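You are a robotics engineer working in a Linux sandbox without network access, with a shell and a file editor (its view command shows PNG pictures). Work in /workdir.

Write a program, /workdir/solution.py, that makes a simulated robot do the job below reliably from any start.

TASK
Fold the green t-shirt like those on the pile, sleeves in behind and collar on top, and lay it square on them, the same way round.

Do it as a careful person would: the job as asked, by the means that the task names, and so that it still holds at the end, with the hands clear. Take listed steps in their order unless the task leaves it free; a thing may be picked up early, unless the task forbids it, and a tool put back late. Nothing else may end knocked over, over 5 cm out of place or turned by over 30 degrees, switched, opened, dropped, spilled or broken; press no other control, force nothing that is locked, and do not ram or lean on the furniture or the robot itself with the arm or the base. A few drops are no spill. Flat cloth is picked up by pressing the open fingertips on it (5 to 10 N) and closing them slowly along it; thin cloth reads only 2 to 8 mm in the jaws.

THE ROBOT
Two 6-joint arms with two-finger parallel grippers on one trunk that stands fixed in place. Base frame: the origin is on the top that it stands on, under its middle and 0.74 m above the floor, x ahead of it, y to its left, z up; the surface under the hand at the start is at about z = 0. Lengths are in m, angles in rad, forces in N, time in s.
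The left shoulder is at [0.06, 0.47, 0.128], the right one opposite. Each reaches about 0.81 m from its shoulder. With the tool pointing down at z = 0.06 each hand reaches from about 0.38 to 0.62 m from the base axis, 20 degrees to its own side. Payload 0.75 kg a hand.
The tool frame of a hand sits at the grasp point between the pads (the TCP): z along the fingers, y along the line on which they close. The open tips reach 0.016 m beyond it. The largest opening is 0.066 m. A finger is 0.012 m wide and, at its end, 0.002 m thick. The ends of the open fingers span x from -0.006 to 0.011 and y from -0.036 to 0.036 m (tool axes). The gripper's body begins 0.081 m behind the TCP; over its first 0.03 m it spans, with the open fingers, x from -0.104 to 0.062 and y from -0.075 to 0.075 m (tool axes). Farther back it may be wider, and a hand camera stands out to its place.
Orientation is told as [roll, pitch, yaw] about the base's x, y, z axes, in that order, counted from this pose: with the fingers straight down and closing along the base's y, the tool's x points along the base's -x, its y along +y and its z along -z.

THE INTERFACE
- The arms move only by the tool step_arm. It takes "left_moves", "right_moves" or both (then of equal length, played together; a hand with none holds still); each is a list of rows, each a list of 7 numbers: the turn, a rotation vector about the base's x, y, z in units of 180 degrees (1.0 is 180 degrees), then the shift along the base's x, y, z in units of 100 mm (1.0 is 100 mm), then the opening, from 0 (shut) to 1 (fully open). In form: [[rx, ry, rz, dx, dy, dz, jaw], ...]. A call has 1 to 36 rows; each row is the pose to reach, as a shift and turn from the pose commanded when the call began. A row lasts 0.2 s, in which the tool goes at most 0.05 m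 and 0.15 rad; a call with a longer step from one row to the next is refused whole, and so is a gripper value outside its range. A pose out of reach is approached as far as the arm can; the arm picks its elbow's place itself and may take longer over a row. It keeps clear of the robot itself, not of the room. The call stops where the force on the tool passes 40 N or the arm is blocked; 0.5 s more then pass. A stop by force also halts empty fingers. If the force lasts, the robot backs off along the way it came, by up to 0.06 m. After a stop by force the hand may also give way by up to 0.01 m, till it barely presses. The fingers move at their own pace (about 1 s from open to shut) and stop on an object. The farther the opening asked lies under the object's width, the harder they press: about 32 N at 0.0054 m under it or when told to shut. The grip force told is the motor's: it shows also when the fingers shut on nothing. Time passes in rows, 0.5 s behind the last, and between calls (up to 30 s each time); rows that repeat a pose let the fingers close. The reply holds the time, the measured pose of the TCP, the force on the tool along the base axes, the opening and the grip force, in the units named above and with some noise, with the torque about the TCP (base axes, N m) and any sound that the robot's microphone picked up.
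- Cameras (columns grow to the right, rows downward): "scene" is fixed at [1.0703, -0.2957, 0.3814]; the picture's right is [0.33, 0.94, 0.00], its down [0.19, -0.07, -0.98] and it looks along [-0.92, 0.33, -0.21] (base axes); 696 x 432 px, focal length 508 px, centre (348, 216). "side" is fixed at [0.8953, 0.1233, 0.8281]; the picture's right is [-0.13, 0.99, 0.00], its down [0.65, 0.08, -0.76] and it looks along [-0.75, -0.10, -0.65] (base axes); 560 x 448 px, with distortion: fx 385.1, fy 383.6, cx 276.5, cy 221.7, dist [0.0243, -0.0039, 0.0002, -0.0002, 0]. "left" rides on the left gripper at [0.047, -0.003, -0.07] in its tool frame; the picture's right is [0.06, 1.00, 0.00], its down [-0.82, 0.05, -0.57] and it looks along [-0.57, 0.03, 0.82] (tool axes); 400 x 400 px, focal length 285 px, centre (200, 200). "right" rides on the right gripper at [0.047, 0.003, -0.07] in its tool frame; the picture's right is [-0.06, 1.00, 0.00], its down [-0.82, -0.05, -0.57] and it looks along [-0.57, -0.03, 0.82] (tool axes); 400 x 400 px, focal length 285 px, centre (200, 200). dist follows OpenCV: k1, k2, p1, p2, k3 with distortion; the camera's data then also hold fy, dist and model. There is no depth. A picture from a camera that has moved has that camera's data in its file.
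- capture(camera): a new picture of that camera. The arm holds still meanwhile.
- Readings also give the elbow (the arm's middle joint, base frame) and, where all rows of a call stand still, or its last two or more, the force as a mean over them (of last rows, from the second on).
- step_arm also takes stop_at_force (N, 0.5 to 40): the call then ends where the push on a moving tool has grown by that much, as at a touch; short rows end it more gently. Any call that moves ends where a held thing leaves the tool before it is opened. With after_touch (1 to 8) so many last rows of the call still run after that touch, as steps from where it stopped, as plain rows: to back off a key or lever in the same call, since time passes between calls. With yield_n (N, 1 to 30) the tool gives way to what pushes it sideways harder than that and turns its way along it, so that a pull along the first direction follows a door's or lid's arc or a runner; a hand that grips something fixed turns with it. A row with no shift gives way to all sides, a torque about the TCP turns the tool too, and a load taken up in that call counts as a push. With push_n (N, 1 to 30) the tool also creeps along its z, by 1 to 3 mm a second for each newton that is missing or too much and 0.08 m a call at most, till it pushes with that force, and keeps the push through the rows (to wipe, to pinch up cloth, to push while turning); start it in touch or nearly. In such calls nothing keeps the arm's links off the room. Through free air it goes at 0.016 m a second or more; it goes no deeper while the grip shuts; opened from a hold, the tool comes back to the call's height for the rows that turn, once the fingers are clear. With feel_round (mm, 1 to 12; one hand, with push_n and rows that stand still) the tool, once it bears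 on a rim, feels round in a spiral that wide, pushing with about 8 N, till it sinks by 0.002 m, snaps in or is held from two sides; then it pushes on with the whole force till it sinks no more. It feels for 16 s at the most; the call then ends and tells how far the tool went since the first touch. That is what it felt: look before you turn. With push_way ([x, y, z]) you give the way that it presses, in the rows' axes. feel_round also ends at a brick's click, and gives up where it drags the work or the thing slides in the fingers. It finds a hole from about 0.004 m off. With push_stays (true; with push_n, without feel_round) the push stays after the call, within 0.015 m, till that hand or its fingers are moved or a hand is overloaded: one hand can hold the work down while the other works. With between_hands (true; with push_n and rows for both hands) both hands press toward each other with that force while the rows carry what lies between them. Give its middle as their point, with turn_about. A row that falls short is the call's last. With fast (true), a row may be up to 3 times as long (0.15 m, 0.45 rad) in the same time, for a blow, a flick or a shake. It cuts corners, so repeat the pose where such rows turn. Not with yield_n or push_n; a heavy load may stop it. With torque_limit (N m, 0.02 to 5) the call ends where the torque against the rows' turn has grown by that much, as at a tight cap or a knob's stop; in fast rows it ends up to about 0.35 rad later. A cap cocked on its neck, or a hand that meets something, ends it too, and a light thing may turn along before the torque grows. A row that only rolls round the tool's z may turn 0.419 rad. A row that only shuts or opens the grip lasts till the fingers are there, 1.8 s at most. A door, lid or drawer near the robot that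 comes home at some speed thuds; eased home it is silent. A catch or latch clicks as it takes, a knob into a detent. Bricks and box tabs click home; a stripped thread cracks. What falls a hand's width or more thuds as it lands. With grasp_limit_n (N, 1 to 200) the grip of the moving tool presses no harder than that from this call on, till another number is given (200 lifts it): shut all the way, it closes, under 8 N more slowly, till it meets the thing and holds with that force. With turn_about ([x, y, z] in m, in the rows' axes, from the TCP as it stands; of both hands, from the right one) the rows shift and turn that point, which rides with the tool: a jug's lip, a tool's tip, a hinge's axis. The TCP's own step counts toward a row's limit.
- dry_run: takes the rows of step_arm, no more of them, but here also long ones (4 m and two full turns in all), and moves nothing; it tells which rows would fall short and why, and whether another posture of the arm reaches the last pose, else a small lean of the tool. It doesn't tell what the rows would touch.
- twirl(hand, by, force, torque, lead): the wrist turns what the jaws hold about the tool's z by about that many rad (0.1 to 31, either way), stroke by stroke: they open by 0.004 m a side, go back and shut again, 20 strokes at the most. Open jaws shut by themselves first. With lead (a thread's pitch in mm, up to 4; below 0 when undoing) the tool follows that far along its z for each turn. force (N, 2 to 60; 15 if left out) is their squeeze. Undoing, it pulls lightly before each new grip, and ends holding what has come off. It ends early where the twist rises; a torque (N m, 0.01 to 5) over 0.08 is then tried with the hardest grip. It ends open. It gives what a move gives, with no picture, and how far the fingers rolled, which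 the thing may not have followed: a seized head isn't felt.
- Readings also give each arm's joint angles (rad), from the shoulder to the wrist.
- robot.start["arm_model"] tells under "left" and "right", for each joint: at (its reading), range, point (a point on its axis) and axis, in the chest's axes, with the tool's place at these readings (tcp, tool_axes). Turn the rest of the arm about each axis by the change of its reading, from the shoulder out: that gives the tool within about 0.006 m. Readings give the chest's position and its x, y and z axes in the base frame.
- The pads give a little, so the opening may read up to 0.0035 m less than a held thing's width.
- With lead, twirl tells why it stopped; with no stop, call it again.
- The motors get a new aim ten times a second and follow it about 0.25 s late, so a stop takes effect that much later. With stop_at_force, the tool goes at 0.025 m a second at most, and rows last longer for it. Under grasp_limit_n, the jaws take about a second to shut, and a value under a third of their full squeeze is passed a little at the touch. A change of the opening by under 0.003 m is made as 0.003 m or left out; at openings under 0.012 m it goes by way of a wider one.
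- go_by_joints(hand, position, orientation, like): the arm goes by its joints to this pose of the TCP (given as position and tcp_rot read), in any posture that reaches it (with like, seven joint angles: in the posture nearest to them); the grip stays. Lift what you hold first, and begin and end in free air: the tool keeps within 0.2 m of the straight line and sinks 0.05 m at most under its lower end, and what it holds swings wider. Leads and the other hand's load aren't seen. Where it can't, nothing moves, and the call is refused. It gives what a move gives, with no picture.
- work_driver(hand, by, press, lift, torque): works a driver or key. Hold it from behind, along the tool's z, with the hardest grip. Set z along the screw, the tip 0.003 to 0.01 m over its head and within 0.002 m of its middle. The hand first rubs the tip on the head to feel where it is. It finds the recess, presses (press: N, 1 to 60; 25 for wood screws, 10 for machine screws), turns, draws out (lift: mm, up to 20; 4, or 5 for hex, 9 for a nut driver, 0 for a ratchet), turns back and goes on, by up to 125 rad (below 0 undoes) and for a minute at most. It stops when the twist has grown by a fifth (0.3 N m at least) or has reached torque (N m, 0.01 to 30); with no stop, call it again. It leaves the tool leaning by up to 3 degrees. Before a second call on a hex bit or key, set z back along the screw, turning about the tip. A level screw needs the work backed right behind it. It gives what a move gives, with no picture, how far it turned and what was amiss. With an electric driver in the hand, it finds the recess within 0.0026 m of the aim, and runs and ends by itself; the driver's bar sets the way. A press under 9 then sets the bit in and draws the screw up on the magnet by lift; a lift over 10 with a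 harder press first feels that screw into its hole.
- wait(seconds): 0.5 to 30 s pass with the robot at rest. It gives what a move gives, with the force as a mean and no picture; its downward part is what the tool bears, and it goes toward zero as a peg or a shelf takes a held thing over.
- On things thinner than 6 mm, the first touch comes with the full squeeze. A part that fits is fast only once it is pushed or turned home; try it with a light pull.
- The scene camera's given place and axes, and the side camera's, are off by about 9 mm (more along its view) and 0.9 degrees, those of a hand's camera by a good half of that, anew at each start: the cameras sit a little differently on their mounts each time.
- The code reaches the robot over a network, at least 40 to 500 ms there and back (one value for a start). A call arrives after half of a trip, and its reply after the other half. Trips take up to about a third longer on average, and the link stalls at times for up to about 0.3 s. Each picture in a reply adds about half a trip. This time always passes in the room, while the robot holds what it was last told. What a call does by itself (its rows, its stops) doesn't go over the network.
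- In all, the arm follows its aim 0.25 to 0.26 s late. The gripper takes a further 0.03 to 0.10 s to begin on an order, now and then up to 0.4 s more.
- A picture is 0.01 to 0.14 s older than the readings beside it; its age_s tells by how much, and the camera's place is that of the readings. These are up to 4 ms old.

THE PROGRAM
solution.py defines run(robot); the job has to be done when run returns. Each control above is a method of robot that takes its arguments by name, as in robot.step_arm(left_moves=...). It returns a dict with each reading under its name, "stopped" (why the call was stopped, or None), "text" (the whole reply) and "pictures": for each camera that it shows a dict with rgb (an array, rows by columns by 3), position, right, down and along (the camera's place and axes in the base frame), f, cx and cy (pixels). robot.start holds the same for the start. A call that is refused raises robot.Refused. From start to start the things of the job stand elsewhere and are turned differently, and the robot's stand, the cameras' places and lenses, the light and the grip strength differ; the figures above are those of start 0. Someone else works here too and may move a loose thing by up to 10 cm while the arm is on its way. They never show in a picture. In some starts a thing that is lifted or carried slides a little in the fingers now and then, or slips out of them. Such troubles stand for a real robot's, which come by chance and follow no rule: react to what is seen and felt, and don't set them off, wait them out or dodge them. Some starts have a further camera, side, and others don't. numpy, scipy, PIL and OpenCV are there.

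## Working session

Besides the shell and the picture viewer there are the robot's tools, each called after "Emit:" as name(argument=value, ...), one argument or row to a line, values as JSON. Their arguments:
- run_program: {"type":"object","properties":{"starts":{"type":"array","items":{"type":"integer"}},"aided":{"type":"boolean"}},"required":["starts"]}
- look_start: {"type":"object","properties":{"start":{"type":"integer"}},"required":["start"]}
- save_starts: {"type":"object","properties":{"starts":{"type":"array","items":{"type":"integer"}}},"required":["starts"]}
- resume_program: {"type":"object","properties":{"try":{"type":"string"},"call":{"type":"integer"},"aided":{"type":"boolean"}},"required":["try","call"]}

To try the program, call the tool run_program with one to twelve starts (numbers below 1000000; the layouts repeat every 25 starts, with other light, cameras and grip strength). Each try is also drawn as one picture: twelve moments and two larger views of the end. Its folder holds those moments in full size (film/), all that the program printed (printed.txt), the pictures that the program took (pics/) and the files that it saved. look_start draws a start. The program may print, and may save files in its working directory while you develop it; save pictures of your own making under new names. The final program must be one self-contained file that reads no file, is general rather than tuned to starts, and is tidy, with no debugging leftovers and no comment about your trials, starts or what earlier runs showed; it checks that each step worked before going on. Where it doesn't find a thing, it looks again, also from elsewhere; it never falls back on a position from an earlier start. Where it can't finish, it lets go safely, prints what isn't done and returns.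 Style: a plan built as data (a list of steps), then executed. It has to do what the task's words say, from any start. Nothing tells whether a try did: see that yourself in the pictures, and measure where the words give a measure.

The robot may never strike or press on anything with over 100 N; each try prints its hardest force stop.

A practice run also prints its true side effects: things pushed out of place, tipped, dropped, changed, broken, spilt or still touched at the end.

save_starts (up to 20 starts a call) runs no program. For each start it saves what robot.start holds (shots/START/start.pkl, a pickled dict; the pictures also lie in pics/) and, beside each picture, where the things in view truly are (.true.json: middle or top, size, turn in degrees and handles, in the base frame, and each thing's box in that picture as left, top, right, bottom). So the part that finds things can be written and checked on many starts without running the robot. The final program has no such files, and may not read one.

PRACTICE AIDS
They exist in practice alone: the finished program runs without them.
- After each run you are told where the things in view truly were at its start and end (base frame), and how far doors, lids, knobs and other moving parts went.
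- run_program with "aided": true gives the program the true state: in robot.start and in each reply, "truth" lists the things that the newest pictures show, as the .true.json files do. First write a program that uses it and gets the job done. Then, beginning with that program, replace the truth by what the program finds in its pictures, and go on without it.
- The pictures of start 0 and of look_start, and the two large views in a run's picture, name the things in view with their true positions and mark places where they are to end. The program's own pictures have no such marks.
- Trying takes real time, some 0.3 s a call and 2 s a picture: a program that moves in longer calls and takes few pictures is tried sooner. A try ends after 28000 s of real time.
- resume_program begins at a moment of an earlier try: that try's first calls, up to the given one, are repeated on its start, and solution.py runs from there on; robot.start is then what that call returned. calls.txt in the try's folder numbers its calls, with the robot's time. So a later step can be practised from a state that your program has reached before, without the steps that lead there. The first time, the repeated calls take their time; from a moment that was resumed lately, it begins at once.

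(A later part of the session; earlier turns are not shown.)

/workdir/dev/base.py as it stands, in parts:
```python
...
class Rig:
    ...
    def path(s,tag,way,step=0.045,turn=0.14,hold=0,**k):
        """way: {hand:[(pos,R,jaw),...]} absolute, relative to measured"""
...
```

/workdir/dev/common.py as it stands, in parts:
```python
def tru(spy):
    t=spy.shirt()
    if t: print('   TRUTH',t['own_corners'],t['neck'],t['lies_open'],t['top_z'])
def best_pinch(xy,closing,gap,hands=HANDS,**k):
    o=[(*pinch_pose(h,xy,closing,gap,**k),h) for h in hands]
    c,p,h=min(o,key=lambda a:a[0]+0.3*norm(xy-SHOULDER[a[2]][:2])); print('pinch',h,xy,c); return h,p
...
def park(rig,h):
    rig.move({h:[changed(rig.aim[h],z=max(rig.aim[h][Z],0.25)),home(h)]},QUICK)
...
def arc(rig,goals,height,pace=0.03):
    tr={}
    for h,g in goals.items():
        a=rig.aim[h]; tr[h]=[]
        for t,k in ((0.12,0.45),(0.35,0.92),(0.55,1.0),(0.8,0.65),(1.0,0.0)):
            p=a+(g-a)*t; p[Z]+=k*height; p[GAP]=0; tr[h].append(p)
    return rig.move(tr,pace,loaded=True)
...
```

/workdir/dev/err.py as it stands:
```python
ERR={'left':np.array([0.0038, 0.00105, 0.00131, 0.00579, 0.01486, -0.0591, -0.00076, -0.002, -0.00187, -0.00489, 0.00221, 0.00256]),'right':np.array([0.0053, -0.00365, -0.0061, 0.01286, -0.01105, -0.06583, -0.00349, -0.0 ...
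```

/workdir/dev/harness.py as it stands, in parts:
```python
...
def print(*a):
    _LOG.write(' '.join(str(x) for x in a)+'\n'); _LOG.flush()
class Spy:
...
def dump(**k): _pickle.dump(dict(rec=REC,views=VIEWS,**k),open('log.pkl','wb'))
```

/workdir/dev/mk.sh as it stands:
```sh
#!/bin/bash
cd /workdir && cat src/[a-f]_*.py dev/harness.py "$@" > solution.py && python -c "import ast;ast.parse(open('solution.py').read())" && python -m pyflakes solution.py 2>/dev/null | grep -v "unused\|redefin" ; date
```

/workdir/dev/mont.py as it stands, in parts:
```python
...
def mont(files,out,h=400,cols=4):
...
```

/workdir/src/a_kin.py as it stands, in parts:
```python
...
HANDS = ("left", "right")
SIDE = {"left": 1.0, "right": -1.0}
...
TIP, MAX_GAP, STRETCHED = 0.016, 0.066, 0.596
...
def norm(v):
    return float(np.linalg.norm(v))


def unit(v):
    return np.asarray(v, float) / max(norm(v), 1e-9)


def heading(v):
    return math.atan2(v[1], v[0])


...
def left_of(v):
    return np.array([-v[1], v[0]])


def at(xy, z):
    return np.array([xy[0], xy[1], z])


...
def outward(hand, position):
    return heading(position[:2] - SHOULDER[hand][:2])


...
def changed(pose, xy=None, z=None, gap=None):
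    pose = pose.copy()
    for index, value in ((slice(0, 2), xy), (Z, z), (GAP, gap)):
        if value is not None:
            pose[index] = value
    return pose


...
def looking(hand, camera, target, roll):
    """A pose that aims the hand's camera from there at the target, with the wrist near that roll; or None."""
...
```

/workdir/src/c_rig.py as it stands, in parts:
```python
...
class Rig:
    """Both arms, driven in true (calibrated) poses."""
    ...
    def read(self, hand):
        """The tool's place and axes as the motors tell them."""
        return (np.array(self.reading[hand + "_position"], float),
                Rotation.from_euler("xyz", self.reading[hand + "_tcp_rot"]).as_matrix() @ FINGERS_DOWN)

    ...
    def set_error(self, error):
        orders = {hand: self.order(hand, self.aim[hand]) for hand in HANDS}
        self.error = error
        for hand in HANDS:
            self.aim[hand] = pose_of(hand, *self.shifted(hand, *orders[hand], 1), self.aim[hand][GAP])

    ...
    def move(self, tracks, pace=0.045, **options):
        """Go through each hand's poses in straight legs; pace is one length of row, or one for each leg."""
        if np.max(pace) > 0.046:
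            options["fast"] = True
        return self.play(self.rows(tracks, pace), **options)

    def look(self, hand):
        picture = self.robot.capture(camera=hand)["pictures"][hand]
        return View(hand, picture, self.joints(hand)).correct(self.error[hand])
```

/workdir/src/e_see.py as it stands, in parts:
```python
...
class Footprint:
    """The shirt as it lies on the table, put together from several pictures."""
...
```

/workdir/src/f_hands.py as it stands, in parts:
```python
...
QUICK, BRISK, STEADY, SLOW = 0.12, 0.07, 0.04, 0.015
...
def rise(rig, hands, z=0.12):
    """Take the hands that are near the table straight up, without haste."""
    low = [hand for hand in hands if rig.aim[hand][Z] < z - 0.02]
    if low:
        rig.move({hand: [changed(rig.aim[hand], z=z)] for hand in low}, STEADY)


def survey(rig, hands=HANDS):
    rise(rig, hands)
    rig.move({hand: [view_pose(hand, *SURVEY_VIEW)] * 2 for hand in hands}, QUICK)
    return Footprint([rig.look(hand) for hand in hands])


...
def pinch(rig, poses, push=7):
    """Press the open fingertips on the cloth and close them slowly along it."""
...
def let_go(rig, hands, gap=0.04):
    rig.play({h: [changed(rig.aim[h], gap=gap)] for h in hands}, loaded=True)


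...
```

View /workdir/tmp/a.jpg

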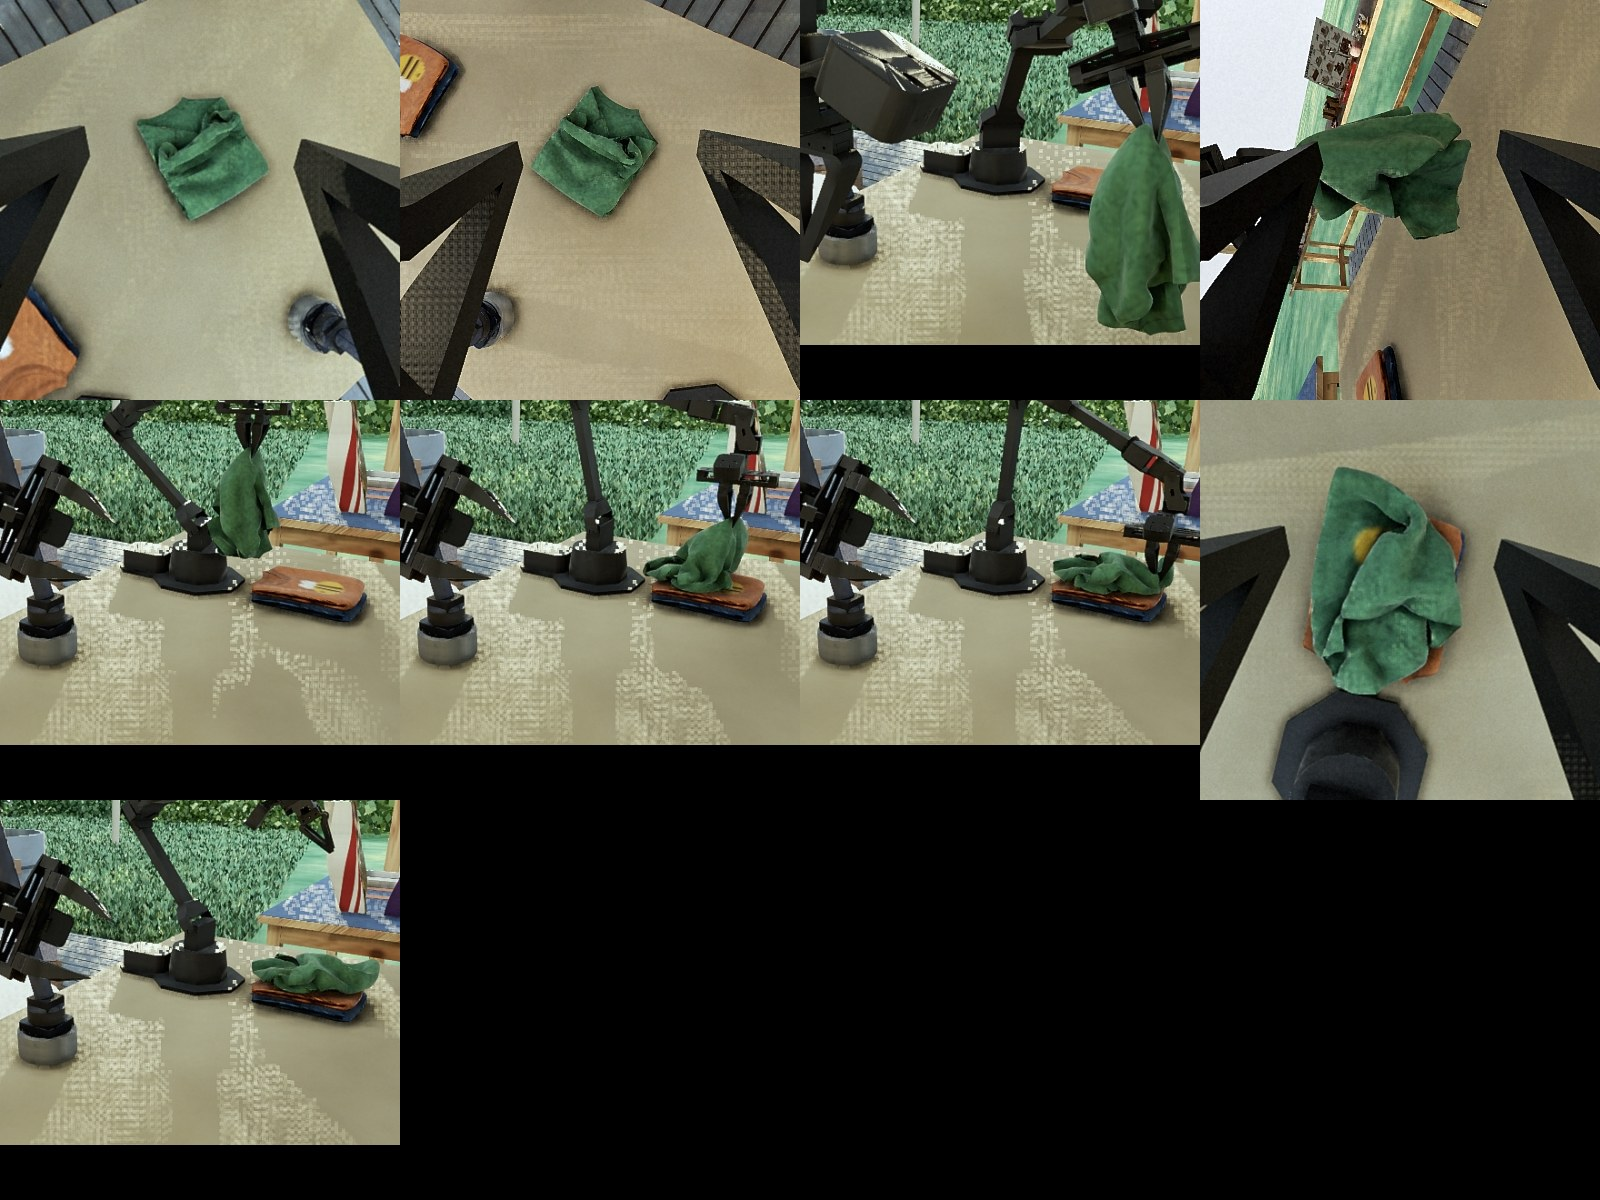

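```bash
cd /workdir && cat >> dev/common.py <<'EOF'
def close_look(rig,h,xy,z=0.0,dist=0.36):
    p=looking(h,at(xy,dist+z),xy,2.9*SIDE[h])
    rise(rig,(h,),0.16); rig.move({h:[p,p]},BRISK); return rig.look(h)
def tool(h,tip,closing,lean,gap,yaw_near=None):
    """pose with the middle of the fingertips at tip"""
    lean=np.array(lean,float); a=norm(lean)
    yaw=heading(closing)+math.pi/2; near=outward(h,tip) if yaw_near is None else yaw_near
    yaw+=math.pi*round((near-yaw)/math.pi)
    return np.r_[np.array(tip)-TIP*np.r_[unit(lean)*math.sin(a),-math.cos(a)],lean,yaw,gap]
def push_pile(rig,h,centre,way,half,dist,lean=0.35):
    a=tool(h,at(centre-way*(half+0.03),0.006),left_of(way),lean*way,MAX_GAP)
    b=changed(a,xy=a[:2]+way*(dist+0.03-0.006))
    rise(rig,(h,),0.16)
    rig.move({h:[changed(a,z=0.18),changed(a,z=0.05)]},(QUICK,STEADY)); rig.move({h:[a]},SLOW)
    rig.move({h:[b]},0.02,loaded=True)
    rig.move({h:[changed(b,xy=b[:2]-0.025*way),changed(b,xy=b[:2]-0.04*way,z=0.16)]},STEADY)
def piles(spy): print('   PILE',[(t['centre'],t.get('turn')) for t in spy.truth if 'folded' in t['name']])
EOF
cat > dev/r2.py <<'EOF'
def run(robot):
    spy=Spy(robot); rig=Rig(spy); rig.set_error(ERR)
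    try:
        f=Footprint([rig.look(h) for h in HANDS])
        up=np.array([1.0,0]); ac=left_of(up); U=f.outline@up; V=f.outline@ac
        mid=(V.max()+V.min())/2; u0=np.percentile(U,8); L=U.max(); print(u0,L,V.min(),V.max())
        poses={h:best_pinch((mid+SIDE[h]*0.068)*ac+(u0+0.018)*up,up,0.05,(h,),least=0.55)[1] for h in HANDS}
        print(pinch(rig,poses))
        uf=L-0.229-0.007; r=uf-(u0+0.018)
        arc(rig,{h:changed(rig.aim[h],xy=rig.aim[h][:2]+2*r*up,z=rig.aim[h][Z]+0.015) for h in HANDS},0.8*r,0.04); let_go(rig,HANDS,0.035)
        rise(rig,HANDS); park(rig,'right')
        C=np.array([0.307,0.483]); way=np.array([0,-1.0])
        push_pile(rig,'left',C,way,0.0945,0.25); spy.capture(camera='scene'); piles(spy)
        f=survey(rig); tru(spy); piles(spy); print(spy.truth)
        C2=np.array([t['centre'][:2] for t in spy.truth if 'folded' in t['name']][0])
        U=f.outline@up; V=f.outline@ac; u0=np.percentile(U,8); print(u0,U.max(),V.min(),V.max())
        near=np.abs(U-u0-0.025)<0.008; vs={'left':V[near].max(),'right':V[near].min()}
        poses={h:tool(h,at((vs[h]-SIDE[h]*0.014)*ac+(u0+0.016)*up,0.005),ac,-SIDE[h]*0.25*ac,0.05) for h in HANDS}
        print(pinch(rig,poses)); a={h:rig.aim[h].copy() for h in HANDS}
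        w=a['left'][1]-a['right'][1]+0.008; ym=(a['left'][1]+a['right'][1])/2
        def P(x,y,z): return {h:changed(a[h],xy=(x,y+SIDE[h]*w/2),z=z) for h in HANDS}
        def go(L,pace): rig.move({h:[p[h] for p in L] for h in HANDS},pace,loaded=True)
        x=a['left'][0]
        go([P(x+0.02,ym,0.1),P(x+0.08,ym,0.22),P(x+0.1,ym,0.31)],0.03); spy.capture(camera='scene')
        e=C2[0]-0.1145; top=0.042+TIP; y=C2[1]
        go([P(e-0.03,y,top+0.24),P(e-0.03,y,top+0.24)],0.03); spy.capture(camera='scene')
        go([P(e+0.07,y,top+0.19),P(e+0.15,y,top+0.115)],0.02); spy.capture(camera='scene')
        go([P(e+0.2,y,top+0.06),P(e+0.213,y,top+0.008)],0.02); spy.capture(camera='scene')
        let_go(rig,HANDS,0.035); rise(rig,HANDS,0.17); park(rig,'right')
        close_look(rig,'left',C2,0.05); tru(spy); piles(spy)
        push_pile(rig,'left',C2,-way,0.0945,0.483-C2[1])
        close_look(rig,'left',C,0.05); spy.capture(camera='scene'); tru(spy); piles(spy)
    finally: dump(error=ERR,skip=0)
EOF
dev/mk.sh dev/common.py dev/err.py dev/r2.py
cat > dev/pics.py <<'EOF'
exec(open('/workdir/dev/lib.py').read())
r=sys.argv[1]; skip=int(sys.argv[2]); size=int(sys.argv[3]); crop=eval(sys.argv[4]) if len(sys.argv)>4 else None
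fs=[f for f in sorted(glob.glob(f'/workdir/runs/{r}/pics/*.png')) if not os.path.basename(f).startswith('000')][skip:]
ims=[]
for f in fs:
    im=cv2.imread(f)
    if 'scene' in f and crop: im=im[crop[0]:crop[1],crop[2]:crop[3]]
    ims.append(im)
mont(ims,'/workdir/tmp/a.jpg',size,1600//size)
EOF
```

```text
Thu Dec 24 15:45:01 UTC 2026
```

Emit:
resume_program(
  try="008_start1",
  call=122,
  aided=true,
)

```text
start 1: the program crashed; ended at 263 s after 18 calls; force stops 0; side effects: shirt pile was pushed out of place; picture: runs/010_start1/film.png
truly, at the start (base frame, m): green t-shirt middle [0.286, -0.086, 0.029], its own corners (two of the hem, then the upper outer ends) [[0.332, -0.066, 0.001], [0.284, -0.074, 0.001], [0.219, -0.019, 0.002], [0.325, -0.181, 0.005]], the middle of its top edge [0.24, -0.118, 0.002], 22% lying open
truly, at the end (base frame, m): green t-shirt middle [0.395, -0.004, 0.013], its own corners (two of the hem, then the upper outer ends) [[0.456, -0.052, 0.03], [0.435, 0.05, 0.021], [0.389, -0.024, 0.016], [0.426, -0.032, 0.018]], the middle of its top edge [0.521, 0.022, 0.002], 29% lying open
Traceback (most recent call last):
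  File "solution.py", line 789, in run
    C2=np.array([t['centre'][:2] for t in spy.truth if 'folded' in t['name']][0])
                ~~~~~~~~~~~~~~~~~~~~~~~~~~~~~~~~~~~~~~~~~~~~~~~~~~~~~~~~~~~~~^^^
IndexError: list index out of range
```

```bash
cd /workdir; grep -v "off(mm)" runs/010_start1/log.txt | cut -c1-400 | tail -42; python dev/pics.py 010_start1 2 400 "(60,400,220,560)"
```

```text
0.14600000000000002 0.5319999999999999 -0.09399999999999997 0.10599999999999998
pinch left [0.164 0.074] 0.385
pinch right [ 0.164 -0.062] 0.385
  #3 [16s t=231.1] step_arm rows=11 {'fast': True} stop=None | l [0.1636, 0.0799, 0.0518] F[0.9, -1.0, 1.3] gap 0.05 | r [0.1644, -0.0806, 0.0442] F[1.0, 0.9, 1.4] gap 0.0517
  #4 [23s t=232.2] step_arm rows=2 {} stop=None | l [0.164, 0.0777, 0.0268] F[-0.7, 1.7, 8.3] gap 0.0499 | r [0.1636, -0.0752, 0.0204] F[-0.3, -2.1, 8.5] gap 0.0515
  #5 [72s t=238.6] step_arm rows=5 {'push_n': 7} stop=None | l [0.1687, 0.0778, 0.0265] F[1.1, 1.6, 10.0] gap 0.0059 | r [0.1659, -0.0748, 0.0203] F[-0.4, -1.2, 9.9] gap 0.0085
True
  #6 [98s t=241.8] step_arm rows=12 {} stop=None | l [0.4231, 0.0792, 0.0336] F[-4.1, 3.1, 4.9] gap 0.0058 | r [0.4183, -0.0761, 0.0298] F[-4.6, -2.7, 6.5] gap 0.0083
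  #7 [109s t=243.1] step_arm rows=1 {} stop=None | l [0.4275, 0.0821, 0.0326] F[-1.3, 2.4, 1.5] gap 0.0346 | r [0.4229, -0.0783, 0.0273] F[0.0, 0.1, 2.0] gap 0.0349
  #8 [117s t=244.4] step_arm rows=3 {} stop=None | l [0.4259, 0.0812, 0.0957] F[0.4, -1.0, -2.0] gap 0.0347 | r [0.4224, -0.0799, 0.0873] F[1.7, 0.7, -3.0] gap 0.0353
  #9 [123s t=246.6] step_arm rows=8 {'fast': True} stop=None | r [0.3333, -0.4418, 0.2797] F[3.0, 0.3, 1.7] gap 0.0655
  #10 [124s t=247.8] step_arm rows=2 {} stop=None | l [0.4274, 0.0786, 0.147] F[0.9, 0.6, -2.3] gap 0.0347
  #11 [126s t=251.3] step_arm rows=14 {'fast': True} stop=None | l [0.3092, 0.6121, 0.0631] F[0.6, -0.5, 0.8] gap 0.0661
  #12 [128s t=252.6] step_arm rows=3 {} stop=None | l [0.3103, 0.6138, 0.0271] F[0.6, 0.7, 1.9] gap 0.0661
  #13 [133s t=256.0] step_arm rows=14 {} stop=None | l [0.3051, 0.34, 0.0247] F[-1.6, 1.6, 2.1] gap 0.0661
  #14 [135s t=257.7] step_arm rows=5 {} stop=None | l [0.3084, 0.3789, 0.1589] F[1.1, -0.9, -1.8] gap 0.0661
   PILE [([0.305, 0.236, 0.031], None), ([0.304, 0.233, 0.01], None)]
  #16 [139s t=262.2] step_arm rows=18 {'fast': True} stop=None | l [0.3443, 0.1587, 0.4906] F[-1.8, 2.6, -5.8] gap 0.0661 | r [0.3481, -0.1658, 0.484] F[-1.8, -2.0, -3.1] gap 0.0655
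   TRUTH [[0.456, -0.052, 0.03], [0.435, 0.05, 0.021], [0.389, -0.024, 0.016], [0.426, -0.032, 0.018]] [0.521, 0.022, 0.002] 0.29 0.045
   PILE []
[{'name': 'green t-shirt', 'centre': [0.395, -0.004, 0.013], 'corners': [[0.31, 0.1, 0.019], [0.306, -0.097, 0.02], [0.49, -0.103, 0.004], [0.533, 0.074, 0.002]], 'top_z': 0.045, 'own_corners': [[0.456, -0.052, 0.03], [0.435, 0.05, 0.021], [0.389, -0.024, 0.016], [0.426, -0.032, 0.018]], 'lies_open': 0.29, 'neck': [0.521, 0.022, 0.002]}]
```

View /workdir/tmp/a.jpg

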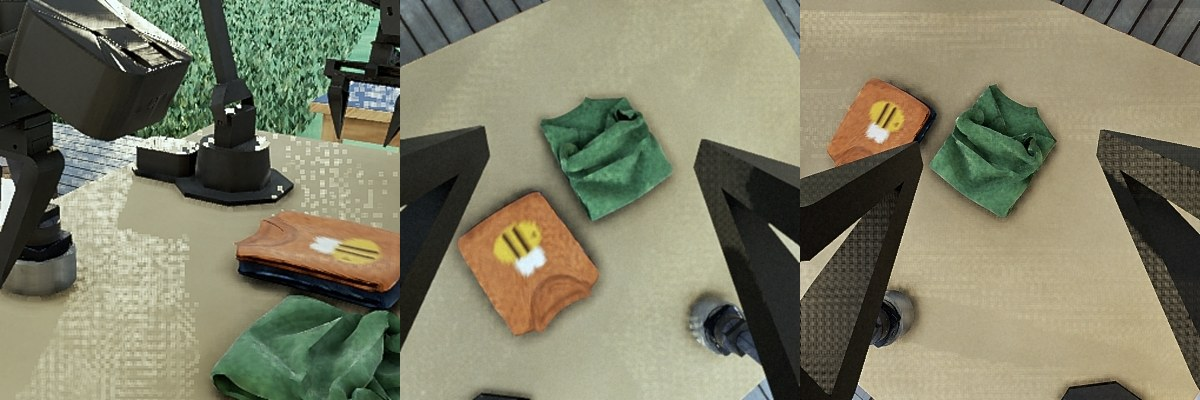

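```bash
cd /workdir && python - <<'EOF'
s=open('dev/r2.py').read()
l="        C2=np.array([t['centre'][:2] for t in spy.truth if 'folded' in t['name']][0])\n"
s=s.replace(l,"").replace("        f=survey(rig); tru(spy); piles(spy); print(spy.truth)\n",l+"        print(spy.truth); f=survey(rig); tru(spy)\n")
open('dev/r2.py','w').write(s)
EOF
dev/mk.sh dev/common.py dev/err.py dev/r2.py
```

```text
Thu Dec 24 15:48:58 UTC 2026
```

Emit:
resume_program(
  try="008_start1",
  call=122,
  aided=true,
)

```text
start 1: the program ran to its end; ended at 310 s after 41 calls; force stops 0; side effects: none; picture: runs/011_start1/film.png
truly, at the start (base frame, m): green t-shirt middle [0.286, -0.086, 0.029], its own corners (two of the hem, then the upper outer ends) [[0.332, -0.066, 0.001], [0.284, -0.074, 0.001], [0.219, -0.019, 0.002], [0.325, -0.181, 0.005]], the middle of its top edge [0.24, -0.118, 0.002], 22% lying open
truly, at the end (base frame, m): green t-shirt middle [0.391, 0.477, 0.038], its own corners (two of the hem, then the upper outer ends) [[0.361, 0.335, 0.01], [0.371, 0.582, 0.011], [0.37, 0.479, 0.042], [0.336, 0.425, 0.047]], the middle of its top edge [0.249, 0.525, 0.043], 40% lying open; folded t-shirt middle [0.316, 0.485, 0.031], turned 87.0 degrees; folded t-shirt middle [0.317, 0.483, 0.01], turned 86.0 degrees
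```

```bash
cd /workdir; grep -v "off(mm)" runs/011_start1/log.txt | cut -c1-200 | tail -30; python dev/pics.py 011_start1 3 400 "(60,400,220,560)"
```

```text
  #11 [125s t=251.2] step_arm rows=14 {'fast': True} stop=None | l [0.3093, 0.6119, 0.0628] F[0.1, -0.1, 0.6] gap 0.0661
  #12 [126s t=252.5] step_arm rows=3 {} stop=None | l [0.3101, 0.6134, 0.0271] F[-0.6, 0.2, 1.3] gap 0.0661
  #13 [131s t=255.9] step_arm rows=14 {} stop=None | l [0.3055, 0.3394, 0.0247] F[-2.4, 1.9, 0.7] gap 0.0661
  #14 [132s t=257.6] step_arm rows=5 {} stop=None | l [0.308, 0.3785, 0.1595] F[0.1, -0.8, -1.4] gap 0.0661
   PILE [([0.304, 0.235, 0.031], None), ([0.303, 0.233, 0.01], None)]
[{'name': 'green t-shirt', 'centre': [0.398, -0.003, 0.013], 'corners': [[0.535, 0.077, 0.002], [0.313, 0.098, 0.009], [0.312, -0.099, 0.021], [0.493, -0.102, 0.004]], 'top_z': 0.055, 'own_corners': [
  #16 [139s t=262.1] step_arm rows=18 {'fast': True} stop=None | l [0.345, 0.1584, 0.4902] F[-2.2, 2.3, -4.8] gap 0.0661 | r [0.3466, -0.1655, 0.484] F[-2.6, -3.0, -4.7] gap 0.0655
   TRUTH [[0.435, -0.036, 0.03], [0.432, 0.055, 0.019], [0.394, -0.024, 0.015], [0.432, -0.032, 0.019]] [0.523, 0.024, 0.002] 0.29 0.055
0.304 0.5299999999999999 -0.09599999999999997 0.10200000000000009
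  #19 [143s t=266.4] step_arm rows=15 {'fast': True} stop=None | l [0.321, 0.0863, 0.0562] F[0.2, -0.3, 0.3] gap 0.05 | r [0.3198, -0.0963, 0.0507] F[0.4, -0.5, 1.3] gap 0.0491
  #20 [146s t=267.6] step_arm rows=2 {} stop=None | l [0.3196, 0.087, 0.0286] F[0.5, 0.7, 2.2] gap 0.05 | r [0.3183, -0.0936, 0.0235] F[0.6, 0.3, 2.0] gap 0.0493
  #21 [161s t=269.9] step_arm rows=5 {'push_n': 7} stop=None | l [0.3151, 0.0803, 0.0233] F[-0.8, -2.0, 6.3] gap 0.0068 | r [0.3141, -0.0854, 0.0208] F[-0.3, 4.1, 8.5] gap 0.0065
True
  #22 [185s t=272.9] step_arm rows=12 {} stop=None | l [0.4124, 0.079, 0.3044] F[-4.6, 1.3, -3.5] gap 0.0052 | r [0.4156, -0.0853, 0.2952] F[-4.9, -0.9, -4.7] gap 0.0059
  #24 [207s t=276.5] step_arm rows=13 {} stop=None | l [0.1653, 0.3173, 0.2984] F[0.6, -6.8, 1.2] gap 0.0054 | r [0.1643, 0.1442, 0.2802] F[-0.9, -0.7, -3.1] gap 0.0059
  #26 [225s t=279.9] step_arm rows=12 {} stop=None | l [0.3403, 0.316, 0.1717] F[-1.5, -3.7, -0.3] gap 0.0052 | r [0.3354, 0.145, 0.1541] F[-2.9, -2.5, -0.7] gap 0.0058
  #28 [239s t=282.2] step_arm rows=7 {} stop=None | l [0.407, 0.3131, 0.0709] F[-1.3, -2.3, 8.2] gap 0.0052 | r [0.3959, 0.1473, 0.0635] F[-4.7, -4.1, 7.8] gap 0.0059
  #30 [294s t=288.1] step_arm rows=1 {} stop=None | l [0.4093, 0.3214, 0.0671] F[0.0, 0.1, 3.1] gap 0.0353 | r [0.4038, 0.1416, 0.0539] F[0.0, 1.7, 3.7] gap 0.0351
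  #31 [304s t=289.4] step_arm rows=3 {} stop=None | l [0.407, 0.3225, 0.1583] F[1.0, 0.5, -2.5] gap 0.0353 | r [0.4075, 0.1409, 0.1279] F[0.1, 1.7, -2.3] gap 0.0349
  #32 [306s t=291.5] step_arm rows=6 {'fast': True} stop=None | r [0.3367, -0.4444, 0.2812] F[2.9, 0.2, 1.4] gap 0.0661
  #33 [310s t=296.6] step_arm rows=22 {'fast': True} stop=None | l [0.3097, 0.2298, 0.3228] F[-0.7, -0.8, -1.7] gap 0.0646
   TRUTH [[0.363, 0.093, 0.01], [0.351, 0.336, 0.012], [0.358, 0.234, 0.043], [0.328, 0.176, 0.047]] [0.237, 0.267, 0.043] 0.39 0.07
   PILE [([0.304, 0.235, 0.031], None), ([0.303, 0.233, 0.01], None)]
  #35 [315s t=300.1] step_arm rows=13 {'fast': True} stop=None | l [0.3058, 0.1027, 0.0548] F[0.7, -0.3, 1.3] gap 0.0646
  #36 [326s t=301.4] step_arm rows=3 {} stop=None | l [0.3038, 0.103, 0.025] F[1.5, -0.4, 2.1] gap 0.0646
  #37 [368s t=304.8] step_arm rows=14 {} stop=None | l [0.303, 0.3716, 0.0195] F[2.0, -3.6, -1.8] gap 0.0646
  #38 [380s t=306.5] step_arm rows=5 {} stop=None | l [0.3072, 0.335, 0.1553] F[0.8, -0.1, -2.8] gap 0.0646
  #39 [384s t=309.4] step_arm rows=11 {'fast': True} stop=None | l [0.3114, 0.4784, 0.3266] F[0.6, -1.1, -1.6] gap 0.0646
   TRUTH [[0.361, 0.335, 0.01], [0.371, 0.582, 0.011], [0.37, 0.479, 0.042], [0.336, 0.425, 0.047]] [0.249, 0.525, 0.043] 0.4 0.068
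   PILE [([0.316, 0.485, 0.031], None), ([0.317, 0.483, 0.01], None)]
```

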